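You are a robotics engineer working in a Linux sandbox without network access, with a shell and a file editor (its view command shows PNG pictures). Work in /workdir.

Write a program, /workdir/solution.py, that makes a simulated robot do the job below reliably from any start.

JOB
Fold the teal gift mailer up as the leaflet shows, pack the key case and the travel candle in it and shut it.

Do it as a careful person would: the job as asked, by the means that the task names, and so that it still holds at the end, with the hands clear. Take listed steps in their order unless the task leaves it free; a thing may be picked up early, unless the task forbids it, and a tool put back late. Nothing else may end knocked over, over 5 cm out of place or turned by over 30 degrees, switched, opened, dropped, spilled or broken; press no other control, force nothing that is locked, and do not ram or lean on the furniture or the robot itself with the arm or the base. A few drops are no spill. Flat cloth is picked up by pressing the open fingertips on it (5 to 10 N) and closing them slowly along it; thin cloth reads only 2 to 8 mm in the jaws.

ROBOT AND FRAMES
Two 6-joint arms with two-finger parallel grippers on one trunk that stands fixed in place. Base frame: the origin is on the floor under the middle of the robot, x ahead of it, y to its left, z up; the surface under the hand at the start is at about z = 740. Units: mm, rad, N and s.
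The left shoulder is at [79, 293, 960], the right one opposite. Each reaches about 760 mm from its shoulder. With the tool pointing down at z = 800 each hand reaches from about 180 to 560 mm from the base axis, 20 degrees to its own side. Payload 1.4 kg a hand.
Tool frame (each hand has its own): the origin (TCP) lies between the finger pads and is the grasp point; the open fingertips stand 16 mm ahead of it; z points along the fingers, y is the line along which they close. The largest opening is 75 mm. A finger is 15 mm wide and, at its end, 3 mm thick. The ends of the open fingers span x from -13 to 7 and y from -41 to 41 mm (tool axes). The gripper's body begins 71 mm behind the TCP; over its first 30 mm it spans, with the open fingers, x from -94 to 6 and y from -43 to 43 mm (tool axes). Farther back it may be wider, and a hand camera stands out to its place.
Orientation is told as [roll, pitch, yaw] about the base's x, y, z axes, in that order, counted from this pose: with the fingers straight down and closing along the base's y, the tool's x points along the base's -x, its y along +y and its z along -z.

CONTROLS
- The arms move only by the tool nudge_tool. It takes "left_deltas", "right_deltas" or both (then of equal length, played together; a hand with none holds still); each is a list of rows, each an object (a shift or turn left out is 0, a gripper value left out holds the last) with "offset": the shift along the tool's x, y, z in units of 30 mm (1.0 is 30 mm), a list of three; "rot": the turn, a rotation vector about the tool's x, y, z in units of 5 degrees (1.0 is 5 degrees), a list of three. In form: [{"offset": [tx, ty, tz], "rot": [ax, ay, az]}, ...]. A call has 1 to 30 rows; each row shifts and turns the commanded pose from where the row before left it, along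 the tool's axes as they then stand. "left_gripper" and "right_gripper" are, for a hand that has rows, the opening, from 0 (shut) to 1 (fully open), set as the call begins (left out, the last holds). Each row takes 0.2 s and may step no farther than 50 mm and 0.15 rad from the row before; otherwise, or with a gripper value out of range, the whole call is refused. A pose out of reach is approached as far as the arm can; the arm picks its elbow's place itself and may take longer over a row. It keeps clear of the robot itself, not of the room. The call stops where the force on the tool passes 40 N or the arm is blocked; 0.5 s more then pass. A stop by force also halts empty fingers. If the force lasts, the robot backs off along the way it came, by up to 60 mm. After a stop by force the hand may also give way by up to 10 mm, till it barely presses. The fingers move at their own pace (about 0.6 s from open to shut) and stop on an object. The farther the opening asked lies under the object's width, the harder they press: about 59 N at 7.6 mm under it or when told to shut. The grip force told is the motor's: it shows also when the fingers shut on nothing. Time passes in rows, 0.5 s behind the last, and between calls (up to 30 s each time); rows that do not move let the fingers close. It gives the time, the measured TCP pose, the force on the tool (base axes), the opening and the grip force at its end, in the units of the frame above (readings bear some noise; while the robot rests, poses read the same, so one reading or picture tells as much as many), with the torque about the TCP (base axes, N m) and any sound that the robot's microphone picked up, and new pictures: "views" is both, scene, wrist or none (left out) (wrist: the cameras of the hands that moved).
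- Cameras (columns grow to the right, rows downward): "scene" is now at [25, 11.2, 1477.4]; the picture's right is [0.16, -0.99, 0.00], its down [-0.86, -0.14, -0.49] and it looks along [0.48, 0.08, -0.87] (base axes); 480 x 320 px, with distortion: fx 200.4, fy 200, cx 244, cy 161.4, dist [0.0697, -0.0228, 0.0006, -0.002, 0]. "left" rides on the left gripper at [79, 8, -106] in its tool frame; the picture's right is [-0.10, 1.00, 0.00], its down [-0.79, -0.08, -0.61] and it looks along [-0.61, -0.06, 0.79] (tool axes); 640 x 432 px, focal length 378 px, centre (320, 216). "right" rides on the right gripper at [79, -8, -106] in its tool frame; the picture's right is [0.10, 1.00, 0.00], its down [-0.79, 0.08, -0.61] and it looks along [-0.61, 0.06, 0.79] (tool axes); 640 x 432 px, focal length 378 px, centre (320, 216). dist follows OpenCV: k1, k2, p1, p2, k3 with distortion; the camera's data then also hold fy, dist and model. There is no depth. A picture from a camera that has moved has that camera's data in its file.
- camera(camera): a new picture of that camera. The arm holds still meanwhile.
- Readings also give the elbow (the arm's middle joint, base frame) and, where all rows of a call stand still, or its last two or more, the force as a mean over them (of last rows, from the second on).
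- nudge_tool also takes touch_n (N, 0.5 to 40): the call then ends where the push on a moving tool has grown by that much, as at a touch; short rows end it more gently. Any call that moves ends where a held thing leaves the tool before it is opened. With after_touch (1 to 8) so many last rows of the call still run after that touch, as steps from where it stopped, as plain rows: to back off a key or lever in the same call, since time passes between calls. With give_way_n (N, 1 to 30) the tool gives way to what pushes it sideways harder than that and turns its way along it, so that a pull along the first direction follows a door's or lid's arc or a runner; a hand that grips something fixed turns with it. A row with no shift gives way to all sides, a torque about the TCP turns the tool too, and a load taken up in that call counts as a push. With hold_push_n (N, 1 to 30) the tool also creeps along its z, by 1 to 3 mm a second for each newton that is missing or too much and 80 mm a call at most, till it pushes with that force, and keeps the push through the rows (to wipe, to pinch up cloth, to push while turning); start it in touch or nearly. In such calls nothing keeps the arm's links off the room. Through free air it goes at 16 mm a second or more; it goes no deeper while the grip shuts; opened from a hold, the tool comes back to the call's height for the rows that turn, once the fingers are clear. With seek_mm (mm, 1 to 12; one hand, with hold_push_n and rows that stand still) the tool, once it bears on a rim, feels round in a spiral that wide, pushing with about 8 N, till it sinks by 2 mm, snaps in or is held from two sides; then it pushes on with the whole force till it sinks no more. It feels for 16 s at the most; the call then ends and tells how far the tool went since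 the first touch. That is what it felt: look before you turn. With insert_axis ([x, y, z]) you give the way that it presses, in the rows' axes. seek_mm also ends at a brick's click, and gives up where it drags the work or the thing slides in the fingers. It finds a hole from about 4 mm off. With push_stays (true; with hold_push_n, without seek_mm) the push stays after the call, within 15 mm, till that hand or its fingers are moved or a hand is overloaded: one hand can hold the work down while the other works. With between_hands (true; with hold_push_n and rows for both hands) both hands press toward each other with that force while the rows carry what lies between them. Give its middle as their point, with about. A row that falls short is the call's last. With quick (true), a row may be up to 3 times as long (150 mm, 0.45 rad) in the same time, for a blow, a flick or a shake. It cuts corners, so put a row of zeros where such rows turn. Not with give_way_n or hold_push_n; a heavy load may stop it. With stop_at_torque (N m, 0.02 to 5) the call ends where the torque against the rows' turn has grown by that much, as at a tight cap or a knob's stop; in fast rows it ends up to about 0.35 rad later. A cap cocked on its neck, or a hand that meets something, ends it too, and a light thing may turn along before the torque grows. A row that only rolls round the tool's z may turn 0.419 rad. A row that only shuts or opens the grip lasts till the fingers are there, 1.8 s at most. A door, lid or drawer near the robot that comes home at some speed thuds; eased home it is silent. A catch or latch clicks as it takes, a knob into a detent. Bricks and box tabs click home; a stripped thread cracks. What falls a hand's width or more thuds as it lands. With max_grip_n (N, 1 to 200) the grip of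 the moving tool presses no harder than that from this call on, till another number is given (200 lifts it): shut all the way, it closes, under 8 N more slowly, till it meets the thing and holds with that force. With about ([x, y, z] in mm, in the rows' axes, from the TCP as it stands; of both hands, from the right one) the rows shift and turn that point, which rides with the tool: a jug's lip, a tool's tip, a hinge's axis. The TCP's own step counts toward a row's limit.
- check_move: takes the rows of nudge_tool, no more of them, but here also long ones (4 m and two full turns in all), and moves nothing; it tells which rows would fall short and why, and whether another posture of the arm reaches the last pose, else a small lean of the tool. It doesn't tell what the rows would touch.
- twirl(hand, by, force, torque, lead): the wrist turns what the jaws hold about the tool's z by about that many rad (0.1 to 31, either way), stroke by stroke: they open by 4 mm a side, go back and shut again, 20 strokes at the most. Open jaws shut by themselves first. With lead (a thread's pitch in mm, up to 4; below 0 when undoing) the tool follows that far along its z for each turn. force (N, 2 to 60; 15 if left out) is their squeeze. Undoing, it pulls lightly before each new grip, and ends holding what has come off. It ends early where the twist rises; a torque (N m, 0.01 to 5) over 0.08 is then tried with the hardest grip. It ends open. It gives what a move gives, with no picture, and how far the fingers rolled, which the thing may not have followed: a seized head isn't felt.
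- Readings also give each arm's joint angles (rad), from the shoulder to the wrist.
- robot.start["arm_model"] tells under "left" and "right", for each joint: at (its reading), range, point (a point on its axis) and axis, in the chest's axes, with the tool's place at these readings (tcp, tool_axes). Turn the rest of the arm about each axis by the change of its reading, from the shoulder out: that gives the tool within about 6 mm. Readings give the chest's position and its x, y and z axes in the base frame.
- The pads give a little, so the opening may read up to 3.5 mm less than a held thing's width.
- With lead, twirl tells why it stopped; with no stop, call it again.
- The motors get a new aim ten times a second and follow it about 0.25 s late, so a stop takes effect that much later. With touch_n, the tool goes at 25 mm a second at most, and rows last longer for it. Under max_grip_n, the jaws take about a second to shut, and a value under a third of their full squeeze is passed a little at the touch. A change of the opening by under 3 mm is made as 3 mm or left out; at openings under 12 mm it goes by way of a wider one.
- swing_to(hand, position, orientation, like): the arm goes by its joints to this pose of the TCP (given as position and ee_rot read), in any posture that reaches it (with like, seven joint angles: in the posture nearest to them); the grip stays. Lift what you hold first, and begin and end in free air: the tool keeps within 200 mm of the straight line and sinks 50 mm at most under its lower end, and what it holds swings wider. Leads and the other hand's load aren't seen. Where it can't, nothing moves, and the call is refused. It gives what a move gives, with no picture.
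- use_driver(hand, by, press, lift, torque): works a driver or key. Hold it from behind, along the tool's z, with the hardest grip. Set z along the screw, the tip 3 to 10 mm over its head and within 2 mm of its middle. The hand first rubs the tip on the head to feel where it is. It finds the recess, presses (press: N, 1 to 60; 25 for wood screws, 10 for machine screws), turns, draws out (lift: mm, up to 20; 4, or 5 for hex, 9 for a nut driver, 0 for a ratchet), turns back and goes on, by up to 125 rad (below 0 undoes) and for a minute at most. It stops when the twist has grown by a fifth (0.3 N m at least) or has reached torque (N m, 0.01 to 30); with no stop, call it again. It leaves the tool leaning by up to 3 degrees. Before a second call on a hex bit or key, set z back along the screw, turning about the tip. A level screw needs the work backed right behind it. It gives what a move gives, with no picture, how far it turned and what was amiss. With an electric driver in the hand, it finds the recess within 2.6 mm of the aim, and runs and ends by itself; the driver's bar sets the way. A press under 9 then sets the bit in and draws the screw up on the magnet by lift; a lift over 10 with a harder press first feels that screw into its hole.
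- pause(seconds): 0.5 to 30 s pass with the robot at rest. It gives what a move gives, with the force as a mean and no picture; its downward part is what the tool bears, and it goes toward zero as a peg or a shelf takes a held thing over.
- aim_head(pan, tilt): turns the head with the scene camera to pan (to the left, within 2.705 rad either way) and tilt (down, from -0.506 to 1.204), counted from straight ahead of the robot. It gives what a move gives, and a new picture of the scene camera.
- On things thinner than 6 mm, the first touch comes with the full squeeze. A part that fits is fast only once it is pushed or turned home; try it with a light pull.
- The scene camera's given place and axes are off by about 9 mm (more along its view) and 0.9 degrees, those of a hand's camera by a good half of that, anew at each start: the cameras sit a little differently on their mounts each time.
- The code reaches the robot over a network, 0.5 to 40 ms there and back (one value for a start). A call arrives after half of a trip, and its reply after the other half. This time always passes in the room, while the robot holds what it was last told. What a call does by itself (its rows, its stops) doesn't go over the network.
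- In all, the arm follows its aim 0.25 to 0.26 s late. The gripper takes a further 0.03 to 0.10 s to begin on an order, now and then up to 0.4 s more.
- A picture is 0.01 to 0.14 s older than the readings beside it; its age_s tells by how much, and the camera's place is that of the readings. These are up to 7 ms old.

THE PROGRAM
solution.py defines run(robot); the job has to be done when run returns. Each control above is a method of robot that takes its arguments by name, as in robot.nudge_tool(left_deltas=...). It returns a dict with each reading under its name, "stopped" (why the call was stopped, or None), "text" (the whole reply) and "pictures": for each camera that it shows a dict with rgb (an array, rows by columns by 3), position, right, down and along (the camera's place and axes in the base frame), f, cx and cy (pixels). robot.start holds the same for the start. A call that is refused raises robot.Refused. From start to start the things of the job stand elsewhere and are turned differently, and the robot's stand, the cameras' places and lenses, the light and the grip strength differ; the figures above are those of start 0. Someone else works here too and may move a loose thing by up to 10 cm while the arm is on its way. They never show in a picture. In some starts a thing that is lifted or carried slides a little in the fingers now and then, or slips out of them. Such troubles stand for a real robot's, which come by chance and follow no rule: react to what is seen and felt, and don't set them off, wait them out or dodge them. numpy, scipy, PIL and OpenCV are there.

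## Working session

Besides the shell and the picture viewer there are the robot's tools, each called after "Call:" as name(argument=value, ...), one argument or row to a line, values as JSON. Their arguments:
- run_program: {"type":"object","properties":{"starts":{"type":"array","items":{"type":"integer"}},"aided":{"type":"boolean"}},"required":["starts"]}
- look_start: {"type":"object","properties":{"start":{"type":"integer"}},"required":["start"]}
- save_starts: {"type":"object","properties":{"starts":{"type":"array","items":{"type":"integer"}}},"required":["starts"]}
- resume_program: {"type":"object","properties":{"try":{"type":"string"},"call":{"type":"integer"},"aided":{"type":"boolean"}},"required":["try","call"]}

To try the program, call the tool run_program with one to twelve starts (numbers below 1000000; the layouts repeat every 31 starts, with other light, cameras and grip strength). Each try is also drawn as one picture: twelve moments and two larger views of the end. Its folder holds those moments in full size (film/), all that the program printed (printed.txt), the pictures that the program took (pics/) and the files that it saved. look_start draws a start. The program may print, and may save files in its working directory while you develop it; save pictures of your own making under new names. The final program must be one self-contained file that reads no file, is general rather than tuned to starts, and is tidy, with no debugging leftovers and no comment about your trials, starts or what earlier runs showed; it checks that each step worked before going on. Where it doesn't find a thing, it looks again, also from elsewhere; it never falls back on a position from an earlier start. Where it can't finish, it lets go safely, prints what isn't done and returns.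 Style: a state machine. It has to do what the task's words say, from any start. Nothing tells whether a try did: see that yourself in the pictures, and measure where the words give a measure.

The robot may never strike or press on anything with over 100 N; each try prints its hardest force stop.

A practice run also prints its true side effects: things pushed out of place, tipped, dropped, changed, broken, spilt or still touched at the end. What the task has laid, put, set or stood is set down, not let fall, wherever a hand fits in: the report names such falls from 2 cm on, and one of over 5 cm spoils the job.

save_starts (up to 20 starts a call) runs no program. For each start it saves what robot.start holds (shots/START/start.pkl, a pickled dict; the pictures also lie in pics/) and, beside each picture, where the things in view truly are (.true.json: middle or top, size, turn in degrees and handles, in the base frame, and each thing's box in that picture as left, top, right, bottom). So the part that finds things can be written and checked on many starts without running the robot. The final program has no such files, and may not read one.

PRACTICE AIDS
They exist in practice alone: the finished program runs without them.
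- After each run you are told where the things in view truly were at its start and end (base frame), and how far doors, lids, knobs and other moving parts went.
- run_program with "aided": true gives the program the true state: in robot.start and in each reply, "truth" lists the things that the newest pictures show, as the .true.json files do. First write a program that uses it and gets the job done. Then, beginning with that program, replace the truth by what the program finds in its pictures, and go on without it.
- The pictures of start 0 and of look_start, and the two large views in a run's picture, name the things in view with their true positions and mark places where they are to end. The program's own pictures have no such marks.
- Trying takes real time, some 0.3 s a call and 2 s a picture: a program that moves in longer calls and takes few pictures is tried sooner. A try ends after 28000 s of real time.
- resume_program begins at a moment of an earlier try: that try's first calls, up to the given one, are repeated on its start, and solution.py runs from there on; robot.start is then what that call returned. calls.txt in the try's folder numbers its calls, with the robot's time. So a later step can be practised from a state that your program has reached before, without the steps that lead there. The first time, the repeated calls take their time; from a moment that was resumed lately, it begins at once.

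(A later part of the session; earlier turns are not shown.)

```bash
cd /workdir; cat dev/lib_job.py
```

```text
# ---------------------------------------------------------------- folding and packing

WING_OVER = 172     # folded card springs back, so wings and ears are folded well past their places
EAR_OVER = 143
BEAK = 38           # the opening with which the fingers span lid and tuck flap


def crease_moment(angle, length):
    """About what it takes to fold a fresh crease this far, in N mm."""
    return length * np.interp(angle, (0, 20, 40, 90, 135), (0, 1.3, 1.7, 1.2, 0.9))


def tangent(angle, size):
    """A push along a rising fold's way, as (u, w, z)."""
    return (0, *polar(size, angle + 90))


def lid_faces(lid, tuck):
    """Where two fingertips lie on the outer faces of lid and tuck flap, as (u, z)."""
    crease = vec(51.5, 60.2) + polar(99.9, 90 + lid)
    on_tuck = polar(np.interp(tuck, (108, 124), (38, 43)), 90 + lid + tuck) + polar(1.3, lid + tuck)
    return crease - polar(24, 90 + lid) + polar(1.3, lid), crease + on_tuck


class Job(Layout):
    """The moves that fold the mailer, pack it and shut it."""

    # ------------------------------------------------------------ looking and common moves

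    def fit_box(self, view, loose):
        """Fits the mailer's place and the angles of the loose creases to a picture. False if it doesn't fit."""
        shape = Shape(self.place, self.angles)
        for search in (True, True) if loose else (False, True, True):
            shape = coarse_fit(view, shape, loose, self.leaflet) if search else shape
            fitted, quality = fine_fit(view, shape, loose)
            self.trace('fit', fitted.place, quality, *('%.0f' % fitted.angles[name] for name in loose))
            if quality > 0.68:
                self.place = fitted.place
                self.angles.update({name: fitted.angles[name] for name in loose})
                return True
        return False

    def look_over(self, *loose):
        """Looks at the mailer while no hand holds it."""
        expect(any(self.fit_box(view, loose) for view in self.viewpoints()), 'the mailer is not to be made out')
        if 'lid' in loose:
            self.play(self.right.path(75).over(self.site(self.right).goal(-55, 270, 135, -76, 50), 150))
            angles, share = lid_from_side(self.body.look(self.right), Shape(self.place, self.angles))
            self.trace('side view', angles, share)
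            expect(share > 0.7, 'the mailer is not to be made out from the side')
            self.angles.update(angles)

    def confirm(self, within=8):
        """Looks whether the mailer still lies where the hands expect it."""
        before = self.place
        expect(self.fit_box(self.body.look(), ()) and apart(before, self.place) < within, 'the mailer has moved')

    def site(self, arm):
        """The arm's frame at the middle of the floor, square to the mailer."""
        return Site(arm, self.place, wrap(self.place[2], 90))

    def lid_arm(self):
        """The arm on the lid's side while the lid points sideways."""
        return self.left if abs(wrap(self.place[2])) < 90 else self.right

    def on_panel(self, site, name, x, y, off=0.0, angles=()):
        """A point off a panel's outer face and the way into that face, both in the site's frame.
        x (counted to the panel's own side) and y tell where it lies in the flat blank."""
        (origin, axes), (R, t) = box_frame(self.place), panel_frames({**self.angles, **dict(angles)})[name]
        point = R @ vec(x * (name[1] if isinstance(name, tuple) else 1), y, -off) + t
        return site.of(origin + axes @ point), axes @ R[:, 2] @ site.axes

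    def press(self, path, u, w, *turned, clear=12, force=20):
        """Adds to the path: comes down on the card from above and holds it."""
        site = self.site(path.arm)
        return path.to(site.goal(u, w, clear, *turned)).to(site.goal(u, w, 3, *turned), step=6).push((0, 0, -force))

    def lift_off(self, arm, height=12):
        return arm.path().push(NO_PUSH).shift((0, 0, height), step=12)

    def hold_floor(self, holder):
        """Holds the mailer down by its floor, after a last look at where it lies."""
        site = self.site(holder)
        self.play(holder.path(0).over(site.goal(-8, 24, 80, 0, 24, 10), 95))
        self.confirm()
        self.play(self.press(holder.path(), -8, 24, 0, 24, 10, force=14))

    def stand_by(self, arm, height=110):
        """The path that takes a hand up and out to its own side."""
        return arm.path().push(NO_PUSH).over(self.site(arm).goal(-50, 220, 130, 0, 20, 10), height)

    def hands_off(self):
        self.play(*(self.stand_by(arm) for arm in self.arms))
        for arm in self.arms:
            self.attempt(self.body.renew_aim, arm)

    def over_edge(self, path, u, edge, opening):
        """Adds to the path: brings the outer finger just beyond the flat card's edge."""
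        high, low = (self.site(path.arm).goal(u, edge + 5, z, -14, 0, 12, (-6.7, opening / 2)) for z in (25, 5))
        return path.to(high).to(low, step=10)

    def get_under(self, arm, u, edge, opening, push):
        """Brings the outer finger under the flat card's edge. One corner of the fingertip pushes on the edge
        and lifts it by friction; the hand then rocks about that corner till the other one is underneath."""
        site, corner = self.site(arm), (-6.7, opening / 2)
        self.body.settle(arm)
        path = arm.path().to(site.goal(u, edge + 4, 0.5, -14, 0, 12, corner, (0, 0, -2)), step=2)
        path.to(site.goal(u, edge, 0.5, -14, 0, 12, corner, (0, -4, -3)), step=1).push(site.axes @ (0, -push, -3)).wait(2)
        for inward, z, yaw, lean, roll, share in ((0, 10, -14, 0, 12, 1), (0.6, 14, -14, 22, 14, 1),
                                                  (1.4, 16, 8, 22, 30, 0.7), (10, 16, 0, 15, 40, 0.2)):
            path.to(site.goal(u, edge - inward, z, yaw, lean, roll, corner, (0, -push * share, 0)), step=2.5, turn_step=3)
        self.play(path)
        self.trace('under', site.tip(corner))

    # ------------------------------------------------------------ front wall, back wall and ears

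    def raise_front(self):
        """Sweeps the front wall up and over. The other hand holds the blank, first far from the crease, then on the floor."""
        holder = self.lid_arm()
        arm = self.other(holder)
        site, u, flat = self.site(arm), -42, self.angles['front'] < 20
        opening = 22 if flat else 0

        def on_wall(angle, push=0.0):
            w, z = polar(np.interp(angle, (60, 90, 110, 130), (46, 43, 43, 46)), angle) + (51.5, 1.3)
            return site.goal(u, w, z, 0, 15, 42, (0, opening / 2), tangent(angle, push))

        def sweep(angles, stiff_from):
            pushes = crease_moment(angles, 170) / 43 * np.clip((angles - stiff_from) / 40 + 1, 0, 1)
            return arm.path().to(*map(on_wall, angles, pushes), step=9)

        if flat:
            self.play(self.press(holder.path(0), u, 135, 0, 14, 10, force=25), self.over_edge(arm.path(opening), u, 110, opening))
            self.get_under(arm, u, 110, opening, 8)
            self.play(self.press(self.lift_off(holder, 17), u, -8, 0, 14, 25, clear=20), arm.path().to(on_wall(8), step=3))
            self.trace('held')
            self.play(sweep(np.linspace(14, 78, 9), 0).to(on_wall(55), on_wall(28), step=12))
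            self.trace('half')
            self.play(self.press(self.lift_off(holder, 8), u, 33, 0, 14, 25))
        else:
            self.play(self.press(holder.path(0), u, 33, 0, 14, 25), arm.path(0).to(site.goal(u, 135, 9, 0, 15, 42), on_wall(14)))
        self.play(sweep(np.linspace(38, 142, 14), max(70, self.angles['front'] + 50)).to(on_wall(144, 5.5)))
        self.angles['front'] = 83
        self.trace('over', site.tip((0, opening / 2)))
        self.body.pause(20)
        self.play(arm.path().to(*(on_wall(a) for a in np.linspace(135, 65, 8)), step=9).shift(site.axes @ (0, 15, 40)))
        self.trace('free')

    def raise_back(self):
        """Sweeps the back wall up and over, with the lid as a lever. The other hand holds the floor, then a side flap."""
        arm = self.lid_arm()
        holder = self.other(arm)
        site, hold, u, opening = self.site(arm), self.site(holder), -30, 40
        self.play(self.lift_off(arm, 30).to(site.goal(u, 262, 30, -14, 0, 12)), holder.path(0).shift((0, 0, 50)))
        self.play(self.press(holder.path().to(hold.goal(u - 15, -4, 88, 0, 32, 8)), u, -6, 0, 26, 5),
                  self.over_edge(arm.path(opening), u, 262.4, opening))
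        self.get_under(arm, u, 262.4, opening, 6)

        def on_lid(angle, push=0.0):
            yaw, lean = (np.interp(angle, (80, 140), ends) for ends in ((0, -33), (10, 18)))
            return site.goal(u, *(polar(192, angle) + (51.5, 1.3)), yaw, lean, 45, (0, opening / 2), tangent(angle, push))

        self.play(arm.path().to(on_lid(4), step=4).to(*(on_lid(a, 1.0) for a in np.linspace(8, 70, 12)), step=24)
                  .to(*(on_lid(a) for a in np.linspace(60, 25, 6)), step=30))
        self.trace('up')
        to_flap = self.lift_off(holder).to(hold.goal(u - 30, -6, 68, 0, 26, 5), hold.goal(-120, 0, 70, -45, 20, 0),
                                           hold.goal(-150, 15, 60, -90, 20, -22))
        self.play(self.press(to_flap, -150, 15, -90, 20, -25))
        self.trace('held')
        self.play(arm.path().to(*(on_lid(a, 1.0) for a in np.linspace(32, 146, 19)), step=24))
        self.angles['back'] = 81
        self.trace('over', site.tip((0, opening / 2)))
        self.body.pause(20)
        self.play(arm.path().to(*(on_lid(a) for a in np.linspace(138, 72, 11)), step=24).shift(site.axes @ (0, 10, 50)))
        self.trace('free')

    def face_front(self):
        """Takes the front wall between the fingers and turns the mailer till that wall faces the robot."""
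        arm = self.lid_arm()
        holder = self.other(arm)
        site, hold = self.site(arm), self.site(holder)
        self.play(self.lift_off(holder, 25).to(hold.goal(-170, 60, 110, -60, 14, 0), Site(holder).goal(300, 330, 100, -20)))
        self.play(arm.path(40).to(site.goal(-50, 60, 245, 0, 35, 45), site.goal(-50, -58, 210, 0, 35, 30))
                  .to(site.goal(-30, -58, 80, 0, 25)).to(site.goal(-30, -57, 28, 0, 25), step=14))
        self.play(arm.path(0).to(site.goal(-30, -51.5, 28, 0, 25), step=1.5).wait(4), max_grip_n=20)
        self.trace('pinched', arm.width)
        expect(arm.width > 1, 'the front wall is not between the fingers')
        way = self.turning_way[np.argmin([apart(self.place, place) for place in self.turning_way]):]
        self.play(arm.path().to(*(Site(arm, place, place[2] - 180).goal(-30, -51.5, 30, 0, 25) for place in way), step=15))
        self.place = vec(*FRONT_ON, -90)
        self.play(arm.path(40).wait(2).shift((0, 0, 70), step=18), max_grip_n=200)
        self.trace('turned')

    def ear_point(self, wall, angle, radius=38.0, height=10.0, off=4.0):
        """A point off the outer face of the ear at this angle, as (u, w, z)."""
        s = 1 if wall == 'back' else -1
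        along, across = polar(1, self.angles[wall]), polar(1, self.angles[wall] + 90)
        out, inward = polar(radius, angle) + polar(off, angle - 90)
        u, z = (51.5, 1.3) + along * height + across * inward
        return s * u, 85 + out, z

    def fold_ear(self, arm, wall):
        """Sweeps this wall's ear in with the shut fingertips; the stages tell lean and roll at each angle of the ear."""
        site = self.site(arm)
        stages = np.array({'front': ((-18, 30, 30), (0, 30, 30), (45, 25, 30), (90, 20, 35), (EAR_OVER, 18, 38)),
                           'back': ((-18, 29, 41), (0, 29, 41), (45, 29, 43), (90, 35, 38), (EAR_OVER, 37, 35))}[wall], float)

        def on_ear(angle, push=0.0):
            lean, roll = (np.interp(angle, stages[:, 0], column) for column in stages[:, 1:].T)
            point = vec(*self.ear_point(wall, angle))
            return site.goal(*point, 0, lean, roll, push=push * unit(self.ear_point(wall, angle + 1) - point))

        start = on_ear(-18)
        self.play(arm.path(0).over((start[0] + site.axes @ (0, 45, 25), *start[1:]), 70).to(start, step=18)
                  .to(*(on_ear(a, crease_moment(a, 53) / 38) for a in np.linspace(-9, EAR_OVER, 16)), step=9))
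        self.trace(wall + ' ear over', site.tip())
        self.body.pause(5)
        self.angles[wall + ' ear', -arm.side] = 86
        self.play(arm.path().to(*map(on_ear, np.linspace(EAR_OVER - 12, 60, 6)), step=12).shift(site.axes @ (0, 45, 30)))
        self.trace('free')

    # ------------------------------------------------------------ side walls

    def hold_lid(self, holder):
        """Pinches the lid's edge from the side and stands the back wall upright with it."""
        site, lean = self.site(holder), 62

        def on_lid(angle, out=0.0, push=0.0):
            u, z = polar(103, angle) + (51.5, 1.3)
            return site.goal(u, 67 + out, z, -90 + 0.12 * out, lean, 90 - angle, push=(0, 0, -push))

        now = self.angles['back']
        self.play(holder.path(60).over(on_lid(now, 100), 100).to(on_lid(now), step=24))
        self.body.settle(holder, within=1.5)
        self.trace('round lid', site.tip(), site.of(holder.goal[0] + TIP * holder.goal[1][:, 2]))
        self.play(holder.path(0).wait(5), max_grip_n=35)
        self.trace('pinched', holder.width)
        expect(holder.width > 1, 'the lid is not between the fingers')
        self.play(holder.path().to(on_lid(91), step=6).to(on_lid(91, 0, 6)))
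        self.angles['back'] = 91
        self.trace('lid held', site.tip())

    def nudge_front(self, arm):
        """Pushes the front wall upright, so that its ears leave room for the wall top."""
        site = self.site(arm)
        self.play(arm.path(0).over(site.goal(-90, 50, 48, 0, 25, 10), 110)
                  .to(site.goal(-60, 50, 48, 0, 25, 10), step=6).wait(2))
        self.trace('nudged', site.tip())
        self.play(arm.path().to(site.goal(-76, 50, 48, 0, 25, 10), step=4).shift((-10, 0, 60)))
        self.angles['front'] = 82
        self.trace('free')

    def on_flap(self, arm, angle, finger, push=0.0, radius=106):
        """The goal with one finger under the side flap (outer wall, top and inner wall as one) at this angle."""
        return self.site(arm).goal(-26, *(polar(radius, angle) + (88.2, 1.3)), 0, 25, 38, (0, finger), tangent(angle, push))

    def raise_side(self, arm):
        """Creases a side flap, so that it stays half raised."""
        site, opening = self.site(arm), 40
        self.play(self.over_edge(arm.path(opening), -26, 210.4, opening))
        self.get_under(arm, -26, 210.4, opening, 6)
        self.play(arm.path().to(self.on_flap(arm, 6, opening / 2), step=4)
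                  .to(*(self.on_flap(arm, a, opening / 2, 1.2) for a in np.linspace(12, 80, 10)), step=18))
        self.trace('upright')
        self.play(arm.path().to(*(self.on_flap(arm, a, opening / 2) for a in np.linspace(68, 32, 4)), step=24)
                  .shift(site.axes @ (0, 15, 35)))
        self.angles['outer', -arm.side] = 37
        self.trace('let go')

    def roll_side(self, arm):
        """The inner finger stands the flap up and rolls its end over into the box, till the outer finger backs the wall."""
        site, opening = self.site(arm), 60
        inner = -opening / 2 - 2.5

        def rolling(angle):
            radius, roll = (np.interp(angle, (90, 180), ends) for ends in ((46, 38), (38, 0)))
            return site.goal(-11, *(polar(radius, angle) + (83, 61)), 0, 30, roll, (0, -opening / 2 - 1), tangent(angle, 3.5))

        self.play(arm.path(opening).over(self.on_flap(arm, 20, inner, 0, 145), 125).to(self.on_flap(arm, 24, inner), step=15))
        self.angles['outer', -arm.side] = 90
        self.play(arm.path().to(*(self.on_flap(arm, a, inner, 1.2) for a in np.linspace(32, 90, 8)), step=16))
        self.trace('upright')
        for angles in (np.linspace(100, 135, 5), np.linspace(145, 180, 5)):
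            self.play(arm.path().to(*map(rolling, angles), step=8))
            self.trace('rolled', site.tip((0, -opening / 2)))
        self.angles.update({('top', -arm.side): 90, ('inner', -arm.side): 30})
        self.play(arm.path().to(site.goal(-11, 105, 48, 0, 30, 0, (0, opening / 2), (0, 0, -3)), step=5))
        self.trace('down', site.tip((0, -opening / 2)))

    def roll_side_again(self, arm):
        """Takes a side that was rolled before, whether it stands or has sprung open, and turns its inner wall into the box."""
        site, rest = self.site(arm), min(self.angles['outer', -arm.side], 50)

        def behind(angle, opening=75, roll=32.0, push=0.0, radius=47):
            w, z = polar(radius, angle) + polar(1.5, angle - 90) + (88.2, 1.3)
            return site.goal(-11, w, z, 0, 30, roll, (0, opening / 2), tangent(angle, push))

        self.play(arm.path(75).over(behind(rest - 20, radius=58), 125).to(behind(rest - 20))
                  .to(*(behind(a, push=2.5) for a in np.linspace(rest, 90, 6)), step=8))
        self.trace('upright again', site.tip((0, 37.5)))
        self.play(arm.path(50).to(behind(90, 50, push=2)).wait(2))
        self.trace('narrowed', site.tip((0, 25)))
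        self.play(arm.path().to(behind(90, 50, 0), turn_step=4))
        self.trace('down', site.tip((0, -25)))

    def seat_tab(self, arm):
        """Draws the inner wall against the outer one, stroking it down so that its tab drops into the slot.
        A stroke that is stopped may pull the tab out again; False if the strokes do not go through."""
        site = self.site(arm)

        def astride(opening, z, roll=0.0, clear=0.0, push=0.0):
            w = 89.5 + clear + (60 - z) * np.tan(np.radians(roll))
            return site.goal(-10, w, z, 0, 30, -roll, (0, opening / 2), (0, 0, -push))

        def strokes(*last):
            self.play(arm.path(17).to(astride(17, 25, 0, 1.5, -1), step=4).wait(1))
            for roll, push in ((7, -1), (11, 3), (14, 6), (17, 8), *last):
                if self.body.clicks == clicks:
                    self.play(arm.path().to(astride(17, 25, roll, 0, push), turn_step=1.2))
                    self.trace('roll', roll, site.tip((0, -8.5)), arm.width)

        for opening, z, push in ((48, 38, 2), (42, 27, 2), (32, 23, 0)):
            self.play(arm.path(opening).to(astride(opening, z, 0, 1.5, push), step=4).wait(1))
            self.trace('closing', site.tip((0, -opening / 2)), arm.width)
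        clicks = self.body.clicks
        smooth = self.attempt(strokes, (20, 8), (12, 9), (19, 10)) or self.attempt(strokes, (12, 9))
        self.angles.update({('top', -arm.side): 80, ('inner', -arm.side): 99})
        self.play(arm.path(44).to(site.goal(-10, 85, 25, 0, 30, 0)).wait(2).shift((0, 0, 60), step=24))
        self.trace('out')
        return smooth

    def release_lid(self, holder):
        self.play(holder.path(50).push(NO_PUSH), max_grip_n=200)
        self.trace('open')
        self.play(holder.path().shift(self.site(holder).axes @ (0, 130, 10)))
        self.trace('away')

    def press_side(self, arm, stiff):
        """Presses the tab home, with the flat end of the fingers on the wall top; a stiff tab takes more force."""
        site = self.site(arm)
        self.play(arm.path(0).over(site.goal(-8, 83, 69, -90, -3, -12), 85))
        self.body.settle(arm, within=1.5)
        for force in (8, 15, 21, 26) if stiff else (8, 15, 21):
            on_top = site.goal(-8, 83, 62, -90, -3, -12, push=(0, 0, -force))
            if not self.attempt(self.play, arm.path().to(on_top, step=3).wait(1)):
                break
            self.trace('pressed', force, site.tip())
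        self.play(self.lift_off(arm, 20))

    # ------------------------------------------------------------ packing

    def put_in(self, arm, item, half):
        """Carries the item low over the table to the box's side, and sets it down in its left (1) or right (-1) half."""
        site = self.site(arm)

        def held(z, w=28 * half * arm.side, push=0.0):
            return site.goal(3.5 if z < 101 else -16, w, z, 0, PACKING_LEAN, push=(0, 0, -push))

        self.play(arm.path().over(held(CARRY_HEIGHT, 190), CARRY_HEIGHT))
        self.check_hold(arm, item)
        self.confirm()
        self.play(arm.path().to(held(108, 170), held(108), held(100), step=28))
        self.body.settle(arm, within=1.5)
        self.check_hold(arm, item)
        self.trace('over box', site.tip())
        self.play(arm.path().to(held(32), step=12))
        self.body.settle(arm, within=1.5, tries=2)
        self.trace('low', site.tip())
        self.play(arm.path().to(held(9, push=0.5), step=4))
        self.trace('down', site.tip(), arm.width)
        self.check_hold(arm, item)
        if site.tip()[2] > 36:
            self.play(arm.path().to(held(100), step=12).to(held(108), held(108, 190)))
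            raise Failure('the %s does not go down into the box' % item.name)
        self.let_go(arm, item.width + 6)
        self.play(arm.path().to(held(70), step=12).to(held(108), held(108, 150)))
        self.trace('packed')

    def filled_area(self):
        """How many square mm of something pale are to be seen in the box."""
        view, (origin, axes) = self.body.look(), box_frame(self.place)
        grid = plane_grid((0, 0), 72, 2.0, 20.0)[22:-13] @ axes.T + origin
        return 4 * np.sum((view.top_view(view.hue, grid) < 0.15) & (view.top_view(view.grey, grid) > 0.25))

    # ------------------------------------------------------------ the lid

    def hold_wall(self, holder, at):
        """Pinches the finished side wall, slides the box to this place by it and presses it on the table."""
        site = self.site(holder)
        self.play(holder.path(36).over(site.goal(-30, 85, 72, 0, 55, 0), 85).to(site.goal(-15, 85, 49, 0, 55, 0), step=14))
        self.play(holder.path(0).wait(3), max_grip_n=45)
        expect(holder.width > 4, 'the side wall is not between the fingers')
        self.slide_box(holder, at, 15)
        self.trace('wall held', self.site(holder).tip(), holder.width)
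        self.confirm(30)

    def slide_box(self, holder, to, push=0.0):
        self.place = vec(*to, -90)
        self.play(holder.path().push(NO_PUSH).to(self.site(holder).goal(-15, 85, 50, 0, 55, 0), step=14).push((0, 0, -push)))

    def release_wall(self, holder):
        self.play(holder.path().push(NO_PUSH))
        self.play(holder.path(36), max_grip_n=200)
        self.play(holder.path().shift(self.site(holder).axes @ (-30, 0, 40)))

    def fold_tuck(self, arm):
        """Pinches the tuck flap from the side and turns it about its crease."""
        site = self.site(arm)

        def on_tuck(lid, tuck, out=0.0, push=0.0):
            u, z = (51.5, 60.2) + polar(99.9, 90 + lid) + polar(34, 90 + lid + tuck)
            return site.goal(u, 52 + out, z, -90, np.interp(lid + tuck, (0, 80), (72, 86)), -lid - tuck, push=(push, 0, 0))

        now = np.clip(self.angles['lid'] + self.angles['tuck'], 0, 56)
        self.play(arm.path(40).over(on_tuck(0, now, 60), 170).to(on_tuck(0, now), step=20))
        self.play(arm.path(0).wait(3), max_grip_n=45)
        self.trace('tuck held', site.tip(), arm.width)
        for part in np.array_split(np.linspace(now, 110, 16)[1:], 3):
            expect(arm.width > 1, 'the tuck flap is not between the fingers')
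            turning = [on_tuck(-a / 11, a, 0, a / 85 + crease_moment(a, 144) / 100) for a in part]
            self.play(arm.path().to(*turning, turn_step=7.5))
            self.trace('tuck over', site.tip(), arm.width)
        self.body.pause(4)
        self.angles.update(back=90, lid=0, tuck=56)
        self.play(arm.path().to(*(on_tuck(-10 * (1 - t), 110 - 54 * t) for t in np.linspace(0, 1, 9))))
        self.play(arm.path(24), max_grip_n=200)
        self.play(arm.path().to(on_tuck(0, 56, 80)))
        self.trace('free')

    def fold_wing(self, arm):
        """Sweeps a wing flat against the lid, first with the flat of the fingers on its edge, then with their tips."""
        site, wing, rest = self.site(arm), ('wing', -arm.side), self.angles['lid']
        # wing, how far the lid gives, fingertips' place on the wing (out, up, off), yaw, lean, roll
        stages = np.array(((-25, 0, 28, 148, 10, -85, 58, 0), (0, 0, 28, 148, 10, -75, 58, 0), (25, 9, 28, 148, 10, -50, 58, 0),
                           (55, 8, 30, 150, 9, -22, 58, 0), (90, 2, 36, 156, 4, -15, 58, 8), (130, -5, 36, 156, 4, -12, 60, 25),
                           (WING_OVER, -9, 36, 156, 4, -10, 62, 32)), float)

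        def on_wing(angle, push=0.0):
            lid, out, up, off, *turned = (np.interp(angle, stages[:, 0], column) for column in stages[:, 1:].T)
            point, inward = self.on_panel(site, wing, 76.9 + out, up, off, {wing: angle, 'lid': rest + lid})
            return site.goal(*point, *turned, push=push * inward)

        start = on_wing(-25)
        self.play(arm.path(0).over((start[0] + site.axes @ (0, 50, 10), *start[1:]), 120).to(start, step=25))
        for angles in np.array_split(np.linspace(-12, WING_OVER, 20), 5):
            self.play(arm.path().to(*(on_wing(a, crease_moment(a, 90) / 42) for a in angles), step=9))
            self.angles[wing] = angles[-1]
        self.body.pause(2)
        self.angles[wing] = 93
        self.play(arm.path().to(*map(on_wing, np.linspace(WING_OVER - 14, 75, 7)), step=12).shift(site.axes @ (-30, 40, 20)))
        self.trace('free')

    def lid_goal(self, arm, point, across, roll, push=(0, 0)):
        """The goal with one fingertip at this (u, z) and the other one beside it, from the box's back to its front."""
        lean = np.interp(roll, (-60, -25), (44, 55))
        return self.site(arm).goal(point[0], 10, point[1], -90, lean, roll, (6.5, across), (push[0], 0, push[1]))

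    def tuck_in(self, arm):
        """One finger presses the tuck flap down. Both fingers then take lid and flap between them and draw the flap in
        behind the front wall, while the other hand backs the box."""
        holder = self.other(arm)
        hold = self.site(holder)

        def backing(lid):
            u, w = np.interp(lid, (24, 34), (61, 53.3)), np.interp(lid, (8, 34), (115, 18))
            return hold.goal(u, w, 38, -35, 14, 50, (6.5, 0))

        lid, tuck = self.angles['lid'], self.angles['tuck']
        over_tuck = self.lid_goal(arm, lid_faces(lid, tuck)[1] + polar(19, 45 + lid + tuck), -27, 18 - lid)
        beside = hold.goal(30, 180, 70, -15, 14, 35)
        self.play(arm.path(54).over(over_tuck, 205),
                  holder.path(0).over(beside, 70).to(backing(0), backing(min(lid, 24)), backing(lid)))
        self.body.settle(arm)
        self.trace('over tuck', self.site(arm).tip((6.5, -27)))
        for give, tuck, roll, push in ((0, tuck, 18, 0), (3, max(tuck, 75), 18, 1), (5, 92, 13, 2.5), (6, 108, 8, 3.5)):
            on_tuck = self.lid_goal(arm, lid_faces(lid + give, tuck)[1], -27, roll - lid, polar(push, lid - 90))
            self.play(arm.path().to(on_tuck, step=5))
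            self.angles.update(lid=lid + give, tuck=tuck)
            self.trace('down', lid + give, tuck, self.site(arm).tip((6.5, -27)), lid_faces(lid + give, tuck)[1])
        for lid in np.linspace(min(lid + 8, 56), 68, 7):
            a, b = lid_faces(lid, 123)
            roll, push = max(-60, np.degrees(np.arctan2(b[1] - a[1], a[0] - b[0]))), polar(3.5, lid - 90) - polar(1.8, lid)
            self.play(arm.path(BEAK).to(self.lid_goal(arm, a, BEAK / 2, roll, push), step=5, turn_step=4),
                      holder.path().to(backing(lid)), max_grip_n=25)
            self.trace('beak', lid, self.site(arm).tip((6.5, BEAK / 2)), a, arm.width, hold.tip((6.5, 0)))
            expect(arm.width < BEAK + 8, 'the tuck flap does not give way to the fingers')
            self.angles.update(lid=lid, tuck=123)
        self.play(arm.path().to(self.lid_goal(arm, lid_faces(71, 0)[0], BEAK / 2, -20, (0, -3.5)), turn_step=5))
        self.angles.update(lid=70, tuck=103)
        self.trace('tuck let go', self.site(arm).tip((6.5, BEAK / 2)))
        self.play(holder.path().to(backing(24), backing(0)).to(beside, step=14))

    def press_lid(self, arm):
        """Presses the lid home and keeps it there while its crease sets."""
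        def on_lid(lid, push):
            return self.lid_goal(arm, lid_faces(lid, 0)[0], BEAK / 2, np.interp(lid, (70, 85), (-20, 10)), (0, -push))

        if not arm.goal[2].any():
            self.play(arm.path(BEAK).over(on_lid(self.angles['lid'] - 10, 0), 120))
        closing = [on_lid(lid, 3.5) for lid in np.linspace(self.angles['lid'], 90, 4)[1:]]
        self.play(arm.path().to(*closing, on_lid(90, 8), step=4))
        self.angles.update(lid=90, tuck=89)
        self.trace('shut', self.site(arm).tip((6.5, BEAK / 2)))
        self.body.pause(10)
        self.trace('pressed', self.site(arm).tip((6.5, BEAK / 2)))
        self.play(self.lift_off(arm, 30))
```

```bash
cd /workdir; cat dev/lib_run.py; cat dev/lib_open.py
```

```text
# ---------------------------------------------------------------- the state machine

State = namedtuple('State', 'work visits loose')
STATES = {      # what a state does, how often it may be entered, and which creases may have moved when it has failed
    'survey': State('finding the blank', 4, None),
    'clear_table': State('moving the items out of the way', 9, None),
    'line_up': State('laying the blank straight', 18, None),
    'calibrate': State('measuring the blank', 4, None),
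    'front_wall': State('raising the front wall', 4, ['front']),
    'back_wall': State('raising the back wall', 4, ['back']),
    'turn_round': State('turning the mailer', 3, ['back']),
    'right_ears': State('folding in the right ears', 3, ['back', ('back ear', 1), ('front ear', 1)]),
    'left_ears': State('folding in the left ears', 3, ['back', ('back ear', -1), ('front ear', -1)]),
    'left_wall': State('rolling in the left wall', 6, ['back', ('outer', -1), ('inner', -1)]),
    'right_wall': State('rolling in the right wall', 6, ['back', ('outer', 1), ('inner', 1)]),
    'pack': State('packing the candle and the key case', 12, []),
    'left_wing': State("folding the lid's left wing", 3, [('wing', -1)]),
    'right_wing': State("folding the lid's right wing", 3, [('wing', 1)]),
    'tuck_flap': State('folding the tuck flap', 3, ['lid', 'tuck']),
    'shut': State('shutting the lid', 6, ['lid', 'tuck'])}


class Machine(Job):
    """Each state does its part, checks it and names the state that follows."""

    def __init__(self, robot):
        super().__init__(robot)
        self.clicks_before, self.packed, self.filled = 0, 0, 0.0

    def run(self, state='survey'):
        visits, failed = Counter(), False
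        while state != 'done':
            visits[state] += 1
            if visits[state] > STATES[state].visits:
                print('Not done:', '; '.join(STATES[name].work for name in list(STATES)[list(STATES).index(state):]))
                return
            try:
                self.trace('==', state)
                if failed and STATES[state].loose is not None:
                    self.look_over(*STATES[state].loose)
                state, failed = getattr(self, state)(), False
            except self.mishaps as trouble:
                print('%s: %s' % (STATES[state].work, trouble))
                self.trace('FAIL', trouble)
                failed = True
                self.let_all_go()
        print('The mailer is folded, packed and shut.')

    def let_all_go(self):
        """After a mishap: sets down what is carried and takes the hands away, the one that holds the mailer last."""
        for arm in sorted(self.arms, key=lambda arm: arm not in self.body.moved_last):
            if arm.load:
                self.attempt(self.put_back, arm)
            height = arm.tip()[2] - TABLE
            if height < 225:
                self.attempt(self.let_go, arm, arm.width + (arm.width > 1) * (16 if height < 70 else 75))
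                if not self.attempt(self.play, arm.path().shift(vec(0, 0, 15) - 60 * arm.goal[1][:, 2], step=12)):
                    self.attempt(self.play, arm.path().shift((0, 0, 60), step=12))
        for arm in self.arms:
            for at in ((280, 490), (360, 420)):
                if self.attempt(self.play, self.aside(arm, *at)) and self.attempt(self.body.renew_aim, arm):
                    break

    def survey(self):
        self.hands_aside()
        self.body.aim_head(*HEAD)
        self.fit_mounts()
        self.hands_aside()
        self.find_blank()
        self.calibrate_on_blank(LOOKS[:3])
        self.plan(self.body.look())
        return 'clear_table'

    def clear_table(self):
        views = [self.find(item) for item in self.items]
        for item, view in zip(self.items, views):
            if self.in_the_way(item, view):
                self.set_aside(item, view)
                return 'clear_table'
        return 'line_up'

    def line_up(self):
        self.find_blank()
        if apart(self.place, self.work_place) < 20:
            return 'calibrate'
        self.slide_blank()
        return 'line_up'

    def calibrate(self):
        self.calibrate_on_blank(LOOKS)
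        return 'front_wall'

    def front_wall(self):
        self.raise_front()
        self.hands_off()
        self.look_over('front')
        expect(self.angles['front'] > 76, 'the front wall does not stand')
        return 'back_wall'

    def back_wall(self):
        self.raise_back()
        self.hands_off()
        self.look_over('back')
        expect(self.angles['back'] > 72, 'the back wall does not stand')
        return 'turn_round'

    def turn_round(self):
        self.face_front()
        self.hands_off()
        self.look_over('back')
        expect(apart(self.place, vec(*FRONT_ON, -90)) < 35, 'the mailer does not face the robot')
        return 'right_ears'

    def ears(self, arm):
        names = [(wall + ' ear', -arm.side) for wall in ('back', 'front')]
        self.hold_floor(self.other(arm))
        for wall, name in zip(('back', 'front'), names):
            if self.angles[name] < 55:
                self.fold_ear(arm, wall)
        self.hands_off()
        self.look_over('back', *names)
        expect(all(self.angles[name] > 55 for name in names), 'an ear is not folded in')
        self.angles.update(dict.fromkeys(names, 86.0))

    def right_ears(self):
        self.ears(self.right)
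        return 'left_ears'

    def left_ears(self):
        self.ears(self.left)
        return 'left_wall'

    def side_wall(self, arm):
        holder, outer = self.other(arm), ('outer', -arm.side)
        if self.angles[outer] < 20:
            self.hold_floor(holder)
            self.raise_side(arm)
            self.hands_off()
            self.look_over('back', outer)
            expect(self.angles[outer] > 20, 'the side wall has not come up')
        self.hold_lid(holder)
        self.fit_box(self.body.look(), ())
        if arm is self.left:
            self.nudge_front(arm)
        if self.angles[outer] < 80:
            self.clicks_before = self.body.clicks
        (self.roll_side_again if self.angles['top', -arm.side] > 25 else self.roll_side)(arm)
        smooth = self.seat_tab(arm)
        self.release_lid(holder)
        self.hands_off()
        self.look_over('back', outer)
        expect(smooth and self.angles[outer] > 80, "the side wall's tab is not in its slot")
        self.press_side(arm, self.body.clicks == self.clicks_before)
        self.hands_off()
        self.look_over('back', outer)
        expect(self.angles[outer] > 80 and self.body.clicks > self.clicks_before, 'the side wall is not locked')
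        self.angles.update({outer: 90, ('top', -arm.side): 84, ('inner', -arm.side): 95, 'front': 89, 'back': 89})

    def left_wall(self):
        self.side_wall(self.left)
        return 'right_wall'

    def right_wall(self):
        self.side_wall(self.right)
        self.hands_aside()
        self.look_over(('outer', -1))
        return 'pack' if self.angles['outer', -1] > 80 else 'left_wall'

    def pack(self):
        area = self.filled_area()
        self.trace('filled', area)
        if area > self.filled + 700:
            self.filled, self.packed = area, self.packed + 1
        if self.packed == len(self.items):
            return 'left_wing'
        item = self.items[self.packed]
        view = self.find(item)
        grasp = self.grasp_for(item, True)
        if grasp:
            self.pick(item, grasp)
            self.put_in(grasp.arm, item, (-1, 1)[self.packed])
        else:
            self.set_aside(item, view)
        self.hands_aside()
        self.look_over()
        return 'pack'

    def wing(self, arm):
        holder, name = self.other(arm), ('wing', -arm.side)
        self.hold_wall(holder, FRONT_ON)
        self.fold_wing(arm)
        self.release_wall(holder)
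        self.hands_off()
        self.look_over(name)
        expect(self.angles[name] > 72, 'a wing of the lid is not folded')

    def left_wing(self):
        self.wing(self.left)
        return 'right_wing'

    def right_wing(self):
        self.wing(self.right)
        return 'tuck_flap'

    def tuck_flap(self):
        nearer = 0 if self.leaflet is None else np.clip(520 - self.leaflet[0], 0, 32)
        self.hold_wall(self.right, (475 - nearer, -90 - 2 * nearer))
        self.fold_tuck(self.left)
        self.play(self.stand_by(self.left))
        self.slide_box(self.right, (402, 20))
        self.release_wall(self.right)
        self.hands_off()
        self.look_over('lid', 'tuck')
        expect(self.angles['tuck'] > 35, 'the tuck flap is not folded')
        return 'shut'

    def shut(self):
        if self.angles['lid'] < 64:
            self.tuck_in(self.left)
        if self.angles['lid'] < 86:
            self.press_lid(self.left)
        self.hands_aside()
        self.look_over('lid')
        self.play(self.aside(self.right))
        expect(self.angles['lid'] > 85, 'the lid is not shut')
        return 'done'


# ---------------------------------------------------------------- finding and laying out

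HEAD = (0.0, 1.05)          # pan and tilt
PIVOT = vec(0, 60, 0)       # the blank is turned about this point of it
# Height, yaw, lean and roll of a hand that looks at the blank, and the points by which the blank may be drawn along.
LOOKS = ((130, -50, 5, 0), (70, -20, 15, 20), (70, -90, 0, -10), (90, -70, 25, 10), (60, 0, 5, 35))
PRESS_POINTS = vec(*mirrored([(0, -72), (60, -80), (105, -73), (178, -24), (178, 0), (178, 24), (120, 0), (105, 75),
                              (92, 168), (50, 168), (35, 228)]), (0, 60), (0, 228))
FRONT_ON = (420, 0)         # where the mailer is worked on once its front wall faces the robot
PACKING_LEAN = 35
CARRY_HEIGHT = 35


def pivot_of(place):
    return place[:2] + (rot_z(place[2]) @ PIVOT)[:2]


def place_with(pivot, yaw):
    return vec(*(pivot - (rot_z(yaw) @ PIVOT)[:2]), yaw)


def on_blank(points, place):
    """Which of these points of the table lie well inside the rim of the flat blank at this place."""
    card = cv2.erode(cv2.dilate(blank_mask(2.0, 250, 0), np.ones((3, 3))), np.ones((7, 7)))
    x, y = np.clip(np.round((points - place[:2]) @ rot_z(place[2])[:2, :2] / 2).astype(int) + 250, 0, 500).T
    return card[y, x] > 0


def apart(a, b):
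    """About how far the mailer's rim lies apart at these two places."""
    return np.linalg.norm(a[:2] - b[:2]) + 2.5 * abs(wrap(a[2] - b[2]))


def way_through(*places):
    """Places close together, on straight lines from each of these to the next."""
    return [places[0]] + [place for a, b in zip(places, places[1:]) for place in np.linspace(a, b, int(apart(a, b) / 16) + 2)[1:]]


class Grasp:
    """How an arm takes an item: where the hand's back faces, its lean, and how far along the item its tips lie."""

    def __init__(self, arm, heading, lean, along):
        self.arm, self.heading, self.lean, self.along = arm, heading, lean, along

    def goal(self, at, height, turned=0.0, push=0.0):
        return Site(self.arm, at, self.heading + turned).goal(self.along, 0, height, 0, self.lean, push=(0, 0, -push))

    def view_of(self, at):
        """A goal from which the hand's camera sees the item: with the hand steep if it reaches that, else drawn back."""
        steep, back = (Site(self.arm, at, self.heading).goal(self.along - 80 * np.tan(np.radians(lean)), 0, 85, 0, lean)
                       for lean in (min(self.lean, 8), self.lean))
        return steep if self.arm.can([steep]) else back


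class Layout:
    """Knows where things are, and moves the flat blank and the items about."""

    def __init__(self, robot):
        self.body = Body(robot)
        self.left, self.right = self.arms = self.body.arms
        self.play, self.mishaps = self.body.play, (Failure, robot.Refused, ValueError, cv2.error)
        self.place = self.leaflet = self.work_place = self.turning_way = self.first_pivot = None
        self.angles = dict.fromkeys(CREASES, 0.0)
        self.items = make_items()
        self.series = []

    def attempt(self, action, *args):
        """Whether the action goes through."""
        try:
            action(*args)
        except self.mishaps as trouble:
            self.trace('attempt', trouble)
            return False
        return True

    def other(self, arm):
        return self.right if arm is self.left else self.left

    def aside(self, arm, ahead=280, out=490):
        """The path that takes a hand out of the scene camera's view of the table."""
        goal = arm.within_reach(Site(arm).goal(ahead, out, 240))
        return arm.path().push(NO_PUSH).over(goal, 170 if self.angles['back'] > 10 else 90)

    def hands_aside(self, *at):
        self.play(*(self.aside(arm, *at) for arm in self.arms))

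    def viewpoints(self):
        """Pictures of the table: first as things stand, then with the hands and the head elsewhere."""
        yield self.body.look()
        for pan, ahead, out in ((0, 280, 490), (0.35, 380, 570), (-0.35, 280, 330)):
            self.hands_aside(ahead, out)
            self.body.aim_head(pan, HEAD[1])
            view = self.body.look()
            self.body.aim_head(*HEAD)
            yield view
        self.hands_aside()

    # ------------------------------------------------------------ keeping off the leaflet

    def off_leaflet(self, points):
        """How far these points keep off the leaflet, which leans back."""
        if self.leaflet is None:
            return np.inf
        corner, axes = box_frame(self.leaflet)
        points = (points - corner) @ axes
        points = points[:, :2] - points[:, 2:] * (np.tan(np.radians(LEAFLET_LEAN)), 0)
        return np.linalg.norm(points - np.clip(points, 0, LEAFLET_FOOT), axis=1).min()

    def clearest(self, ways, margin, **angles):
        """The first of these lists of places along which the mailer keeps this far off the leaflet, or else the best."""
        rim = np.concatenate([RIMS[name][0][::4] @ R.T + t for name, (R, t) in panel_frames({**self.angles, **angles}).items()])
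        return max(ways, key=lambda way: min(margin, *(self.off_leaflet(rim @ R.T + p) for p, R in map(box_frame, way))))

    def plan(self, view):
        """Chooses where the blank gets its front and back walls, and along which way it is then turned to the robot."""
        self.leaflet, ahead = find_leaflet(view), max(478, near_edge(view) + 168)
        (start,), end = self.clearest([[vec(ahead, y, 180)] for y in range(-30, -111, -10)], 28), vec(*FRONT_ON, 270)
        stops = [[]] + [[vec(end[0], y, 180), vec(end[0], y, 270)] for y in range(int(start[1]), -221, -15)]
        self.work_place = start
        self.turning_way = self.clearest([way_through(start, *between, end) for between in stops], 18, front=80, back=75)
        self.first_pivot = self.next_pivot()
        self.trace('plan', self.leaflet, start, self.turning_way[len(self.turning_way) // 2])

    def next_pivot(self):
        """Where the blank's pivot is to go: to the work place, but first to where there is room to turn."""
        miss = wrap(self.work_place[2] - self.place[2])
        pivot, yaws = pivot_of(self.work_place) - (abs(miss) > 60) * vec(25, 10), self.place[2] + np.linspace(0, miss, 25)
        offsets = sorted(np.mgrid[0:31:15, 0:101:20].reshape(2, -1).T, key=np.linalg.norm) if abs(miss) > 8 else [0]
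        return pivot_of(self.clearest([[place_with(pivot - offset, yaw) for yaw in yaws] for offset in offsets], 18)[0])

    # ------------------------------------------------------------ the flat blank

    def find_blank(self):
        """Learns where the flat blank lies, and gives the picture that showed it."""
        for view in self.viewpoints():
            place, seen = search_blank(view, (450, -30), 300, np.arange(-180, 180, 5.0))
            place, _ = search_blank(view, place, 12, place[2] + np.arange(-4, 5.0), 2.0)
            shape, _ = fine_fit(view, Shape(place), ())
            self.trace('blank', shape.place, seen)
            if seen > 0.75 and camera_over_blank(view, shape.place):
                self.place = shape.place
                return view
        raise Failure('the flat blank is not to be seen')

    def fit_mounts(self):
        """Learns how each hand's camera sits, from its fingers against the table."""
        for ahead, out, height in ((380, 330, 150), (360, 430, 110), (400, 250, 110)):
            arms = [arm for arm in self.arms if not arm.mount_fitted]
            if arms:
                self.play(*(arm.path(75).over(Site(arm).goal(ahead, out, height), 100) for arm in arms))
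            for arm in arms:
                mount = fit_mount(arm.name, [self.body.look(arm)])
                arm.mount, arm.mount_fitted = mount or arm.mount, bool(mount)
                self.trace('mount', arm.mount[0], arm.mount_fitted)

    def look_goal(self, arm, height, yaw, lean, roll):
        """A goal within reach from which the hand's camera looks as squarely at the blank as it can."""
        p, R, _ = Site(arm).goal(0, 0, height, yaw, lean, roll)
        eye, along = p + R @ arm.mount[0], R @ arm.mount[1][:, 2]
        best = pivot_of(self.place) - (eye + along * (TABLE - eye[2]) / along[2])[:2]
        best[0] = min(best[0], 430)
        goals = (Site(arm, at).goal(0, 0, height, yaw, lean, roll) for at in np.linspace(best, (380, 200 * arm.side), 12))
        return next((goal for goal in goals if arm.can([goal])), None)

    def calibrate_on_blank(self, looks):
        """Looks at the blank with both hands' cameras, and fits the arms and the scene camera to what they see."""
        before, sightings = self.place, []
        for arm in self.arms:
            for goal in filter(None, (self.look_goal(arm, *look) for look in looks)):
                self.play(arm.path(75).over(goal, 60), self.aside(self.other(arm)))
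                view = self.body.look(arm)
                found = camera_over_blank(view, search_blank(view, before, 50, before[2] + np.arange(-12, 13.0, 2))[0])
                sightings += [(view, found)] if found else []
            self.play(self.aside(arm))
        view = self.find_blank()
        head = camera_over_blank(view, self.place)
        counts = [sum(seen.arm is arm for seen, _ in sightings) for arm in self.arms]
        expect(apart(before, self.place) <= 4, 'the blank has been moved')
        expect(min(counts) >= 2, 'the blank does not show clearly')
        self.series.append((before, sightings))
        places, misfit = calibrate(self.arms, self.series)
        self.trace('calibrated', counts, places[-1], misfit)
        if misfit > 2.5:
            self.series.pop()
            raise Failure('the pictures of the blank do not agree')
        self.place = places[-1]
        origin, axes = box_frame(self.place)
        self.body.correct_head(view, origin + axes @ head[0], axes @ head[1])

    def drawing(self, arm, track):
        """The goals with which a hand presses on the blank and draws it along the track; None if out of reach."""
        pushes = np.c_[2.6 * unit(np.gradient(track, axis=0)) * (1, arm.side), np.full(len(track), -6)]
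        options = ([Site(arm, at).goal(0, 0, 3, 0, lean, roll, push=push) for at, push in zip(track, pushes)]
                   for lean in (14, 26, 3, 40, -10) for roll in (12, 28))
        return next((goals for goals in options if min(self.off_leaflet(HAND_CORNERS @ R.T + p) for p, R, _ in goals) > 20
                     and arm.can(goals[::4]) and self.body.allows(arm, goals[::4])), None)

    def strokes(self):
        """Ways to draw the blank toward the work place, the best first. It takes two hands far apart to turn it."""
        miss, start = wrap(self.work_place[2] - self.place[2]), pivot_of(self.place)
        shift = self.next_pivot() - start

        def tracks(limit, slip):
            """The press points' tracks that stay on the card, even if the blank falls so many eighths of the way behind."""
            by = np.clip(miss, -limit, limit)
            places = [place_with(start + t * shift, self.place[2] + t * by) for t in np.linspace(0, 1.15, 9)]
            own = np.stack([PRESS_POINTS @ rot_z(place[2])[:2, :2].T + place[:2] for place in places], 1)
            return own[on_blank(own[:, -1], places[8 - slip])]

        for limit, slip in ((50, 2), (30, 2), (30, 0)) if np.linalg.norm(shift) < 70 else ((10, 2), (10, 0)):
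            own = tracks(limit, slip)
            span = (own[:, None, :, 1] - own[None, :, :, 1]).min(-1)
            for i, k in zip(*np.unravel_index(np.argsort(-span, None)[:50], span.shape)):
                if span[i, k] > 170:
                    yield {self.left: own[i], self.right: own[k]}
        for track in sorted(tracks(0, 0), key=lambda track: np.linalg.norm(track[0] - start)):
            yield {self.left if track[4, 1] > 0 else self.right: track}

    def slide_blank(self):
        """Makes the best stroke that the arms reach."""
        for tracks in self.strokes():
            ways = {arm: self.drawing(arm, track) for arm, track in tracks.items()}
            if all(ways.values()):
                self.play(*(arm.path(0).over((way[0][0] + (0, 0, 18), way[0][1], NO_PUSH), 50) for arm, way in ways.items()))
                self.play(*(arm.path().shift((0, 0, -18), step=9).push((0, 0, -6)).to(*way, step=16)
                            for arm, way in ways.items()))
                self.play(*(self.aside(arm, 320, 400) for arm in ways))
                return
        raise Failure('the blank is out of reach')

    # ------------------------------------------------------------ the items

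    def find(self, item):
        """Learns where the item lies, and gives the picture that showed it."""
        others = [other.place for other in self.items if other is not item and other.place is not None]
        for view in self.viewpoints():
            found = [find_item(view, item, (480, y), 300, others) for y in (-330, 0, 330)]
            scores = [score - 0.15 * (self.off_leaflet(vec((*place[:2], TABLE))) == 0) for place, score in found]
            self.trace('item', item.name, found[np.argmax(scores)][0], max(scores))
            if max(scores) > 0.5:
                item.place = found[np.argmax(scores)][0]
                return view
        raise Failure('the %s is not to be seen' % item.name)

    def room_needed(self, grid):
        """For each point of the grid, how far it lies outside the room that the mailer and the fingertips need."""
        pivot, step = self.first_pivot, grid[0, 1, 0] - grid[0, 0, 0]
        circles = [(pivot, 245), (pivot_of(self.work_place), 245)] + [(place[:2], 235) for place in self.turning_way]
        needed = np.any([np.linalg.norm(grid - centre, axis=-1) < radius for centre, radius in circles], 0).astype(np.uint8)
        for shift in np.linspace((0, 0), pivot - pivot_of(self.place), 8):
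            for *_, outline in PANELS.values():
                corners = outline @ rot_z(self.place[2])[:2, :2].T + self.place[:2] + shift - grid[0, 0]
                cv2.fillPoly(needed, [np.round(corners / step).astype(np.int32)], 1)
        return cv2.distanceTransform(1 - needed, cv2.DIST_L2, 5) * step

    def in_the_way(self, item, view):
        grid = free_table(view)[0]
        nearest = np.linalg.norm(grid - item.place[:2], axis=-1).argmin()
        return self.room_needed(grid).flat[nearest] < item.radius + 12

    def grasp_for(self, item, for_packing):
        """The best way to take the item that the robot allows, or None."""
        headings = np.arange(-180, 180, 10.0) if item.round else wrap(item.place[2] + vec(0, 180))
        leans = (PACKING_LEAN,) if for_packing else (30, 20, 40, 10, 50, 0, -12, -22)
        shifts = (0,) if for_packing or item.round else (0, 22, -22)
        options = [(abs(heading) / 3 + abs(lean - PACKING_LEAN) + 2 * abs(shift) + 150 * (arm.side * item.place[1] < 0),
                    Grasp(arm, heading, lean, shift + item.grip_at * lean / PACKING_LEAN))
                   for arm in self.arms for heading in headings for lean in leans for shift in shifts]
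        for _, grasp in sorted(options, key=lambda option: option[0]):
            goals = [grasp.view_of(item.place), grasp.goal(item.place, 35), grasp.goal(item.place, 6)]
            if grasp.arm.can(goals, 12) and self.body.allows(grasp.arm, goals):
                return grasp
        return None

    def approach(self, item, grasp):
        """Brings the open fingers just over the item, after a close look at where it lies now."""
        arm = grasp.arm
        self.play(arm.path(75).over(grasp.view_of(item.place), 100), self.aside(self.other(arm)))
        place, score = find_item(self.body.look(arm), item, item.place, 50)
        self.trace('close look', item.name, arm.name, grasp.heading, grasp.lean, place, score)
        expect(score > 0.45 and np.linalg.norm(place[:2] - item.place[:2]) < 22, 'the %s is no longer there' % item.name)
        item.place = place
        grasp.heading += 0 if item.round else wrap(place[2] - grasp.heading, 180)
        self.play(arm.path().to(grasp.goal(place, 32), step=20))
        self.body.settle(arm, within=1.5)

    def pick(self, item, grasp):
        """Takes the item. If it doesn't show clearly between the fingers, the hand first looks again from above."""
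        arm = grasp.arm
        self.approach(item, grasp)
        still, score = find_item(self.body.look(arm), item, item.place, 20)
        self.trace('last look', item.name, still, score)
        if score < 0.35 or np.linalg.norm(still[:2] - item.place[:2]) > 12:
            self.approach(item, grasp)
        self.play(arm.path().to(grasp.goal(item.place, 7), step=8))
        expect(arm.tip()[2] < TABLE + 13, 'the fingers have come down on the %s' % item.name)
        self.play(arm.path(0).wait(3), max_grip_n=30)
        self.trace('gripped', arm.tip(), arm.width)
        self.check_hold(arm, item)
        arm.load = item, arm.goal
        self.play(arm.path().shift((0, 0, 11), step=6))
        self.check_hold(arm, item)

    def check_hold(self, arm, item):
        expect(-6 < arm.width - item.width < 3, 'the %s is not in the hand' % item.name)

    def let_go(self, arm, opening):
        arm.load = None
        self.play(arm.path(opening).push(NO_PUSH).wait(2), max_grip_n=200)

    def put_back(self, arm):
        """Sets what the hand still holds down where it was taken."""
        (item, taken), arm.load = arm.load, None
        if abs(arm.width - item.width) < 6:
            self.play(arm.path().over((taken[0] + (0, 0, 12), *taken[1:]), CARRY_HEIGHT).to(taken, step=4))
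            self.let_go(arm, 75)

    def free_spots(self, view, item):
        """Places on the bare table, out of the way, where the item can lie; the best come first."""
        grid, bare = free_table(view)
        bare = cv2.morphologyEx(bare.astype(np.uint8), cv2.MORPH_CLOSE, np.ones((2, 2), np.uint8))
        bare[np.linalg.norm(grid - item.place[:2], axis=-1) < item.radius + 25] = 1
        room = np.minimum(cv2.distanceTransform(bare, cv2.DIST_L2, 5) * 8 - 5, self.room_needed(grid) - 25)
        spots = grid[room > item.radius]
        cost = np.linalg.norm(np.abs(spots) - (400, 380), axis=-1) + 0.5 * np.linalg.norm(spots - item.place[:2], axis=-1)
        return spots[np.argsort(cost)]

    def set_aside(self, item, view):
        """Carries the item, just over the table, to a free place where it is easy to take."""
        spots, grasp = self.free_spots(view, item), self.grasp_for(item, False)
        expect(grasp, 'the %s is out of reach' % item.name)
        self.pick(item, grasp)
        arm, others = grasp.arm, [other.place[:2] for other in self.items if other is not item and other.place is not None]
        for spot in spots[spots[:, 1] * arm.side > 0][:600:6]:
            track = np.linspace(item.place[:2], spot, 9)
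            height = CARRY_HEIGHT if any(np.linalg.norm(track - other, axis=1).min() < 150 for other in others) else 18
            for turned in (-grasp.heading, -grasp.heading / 2, 0):
                way = [grasp.goal(at, height, turned * k / 8) for k, at in enumerate(track)]
                if arm.can(way[2:]) and self.body.allows(arm, way, 0):
                    self.play(arm.path().to(*way, step=24, turn_step=5))
                    self.check_hold(arm, item)
                    self.play(arm.path().to(grasp.goal(spot, 12, turned), step=8).to(grasp.goal(spot, 6, turned, 1), step=3))
                    self.let_go(arm, 75)
                    self.trace('set aside', spot, turned)
                    self.play(self.aside(arm))
                    return
        raise Failure('there is no free place for the %s' % item.name)
```

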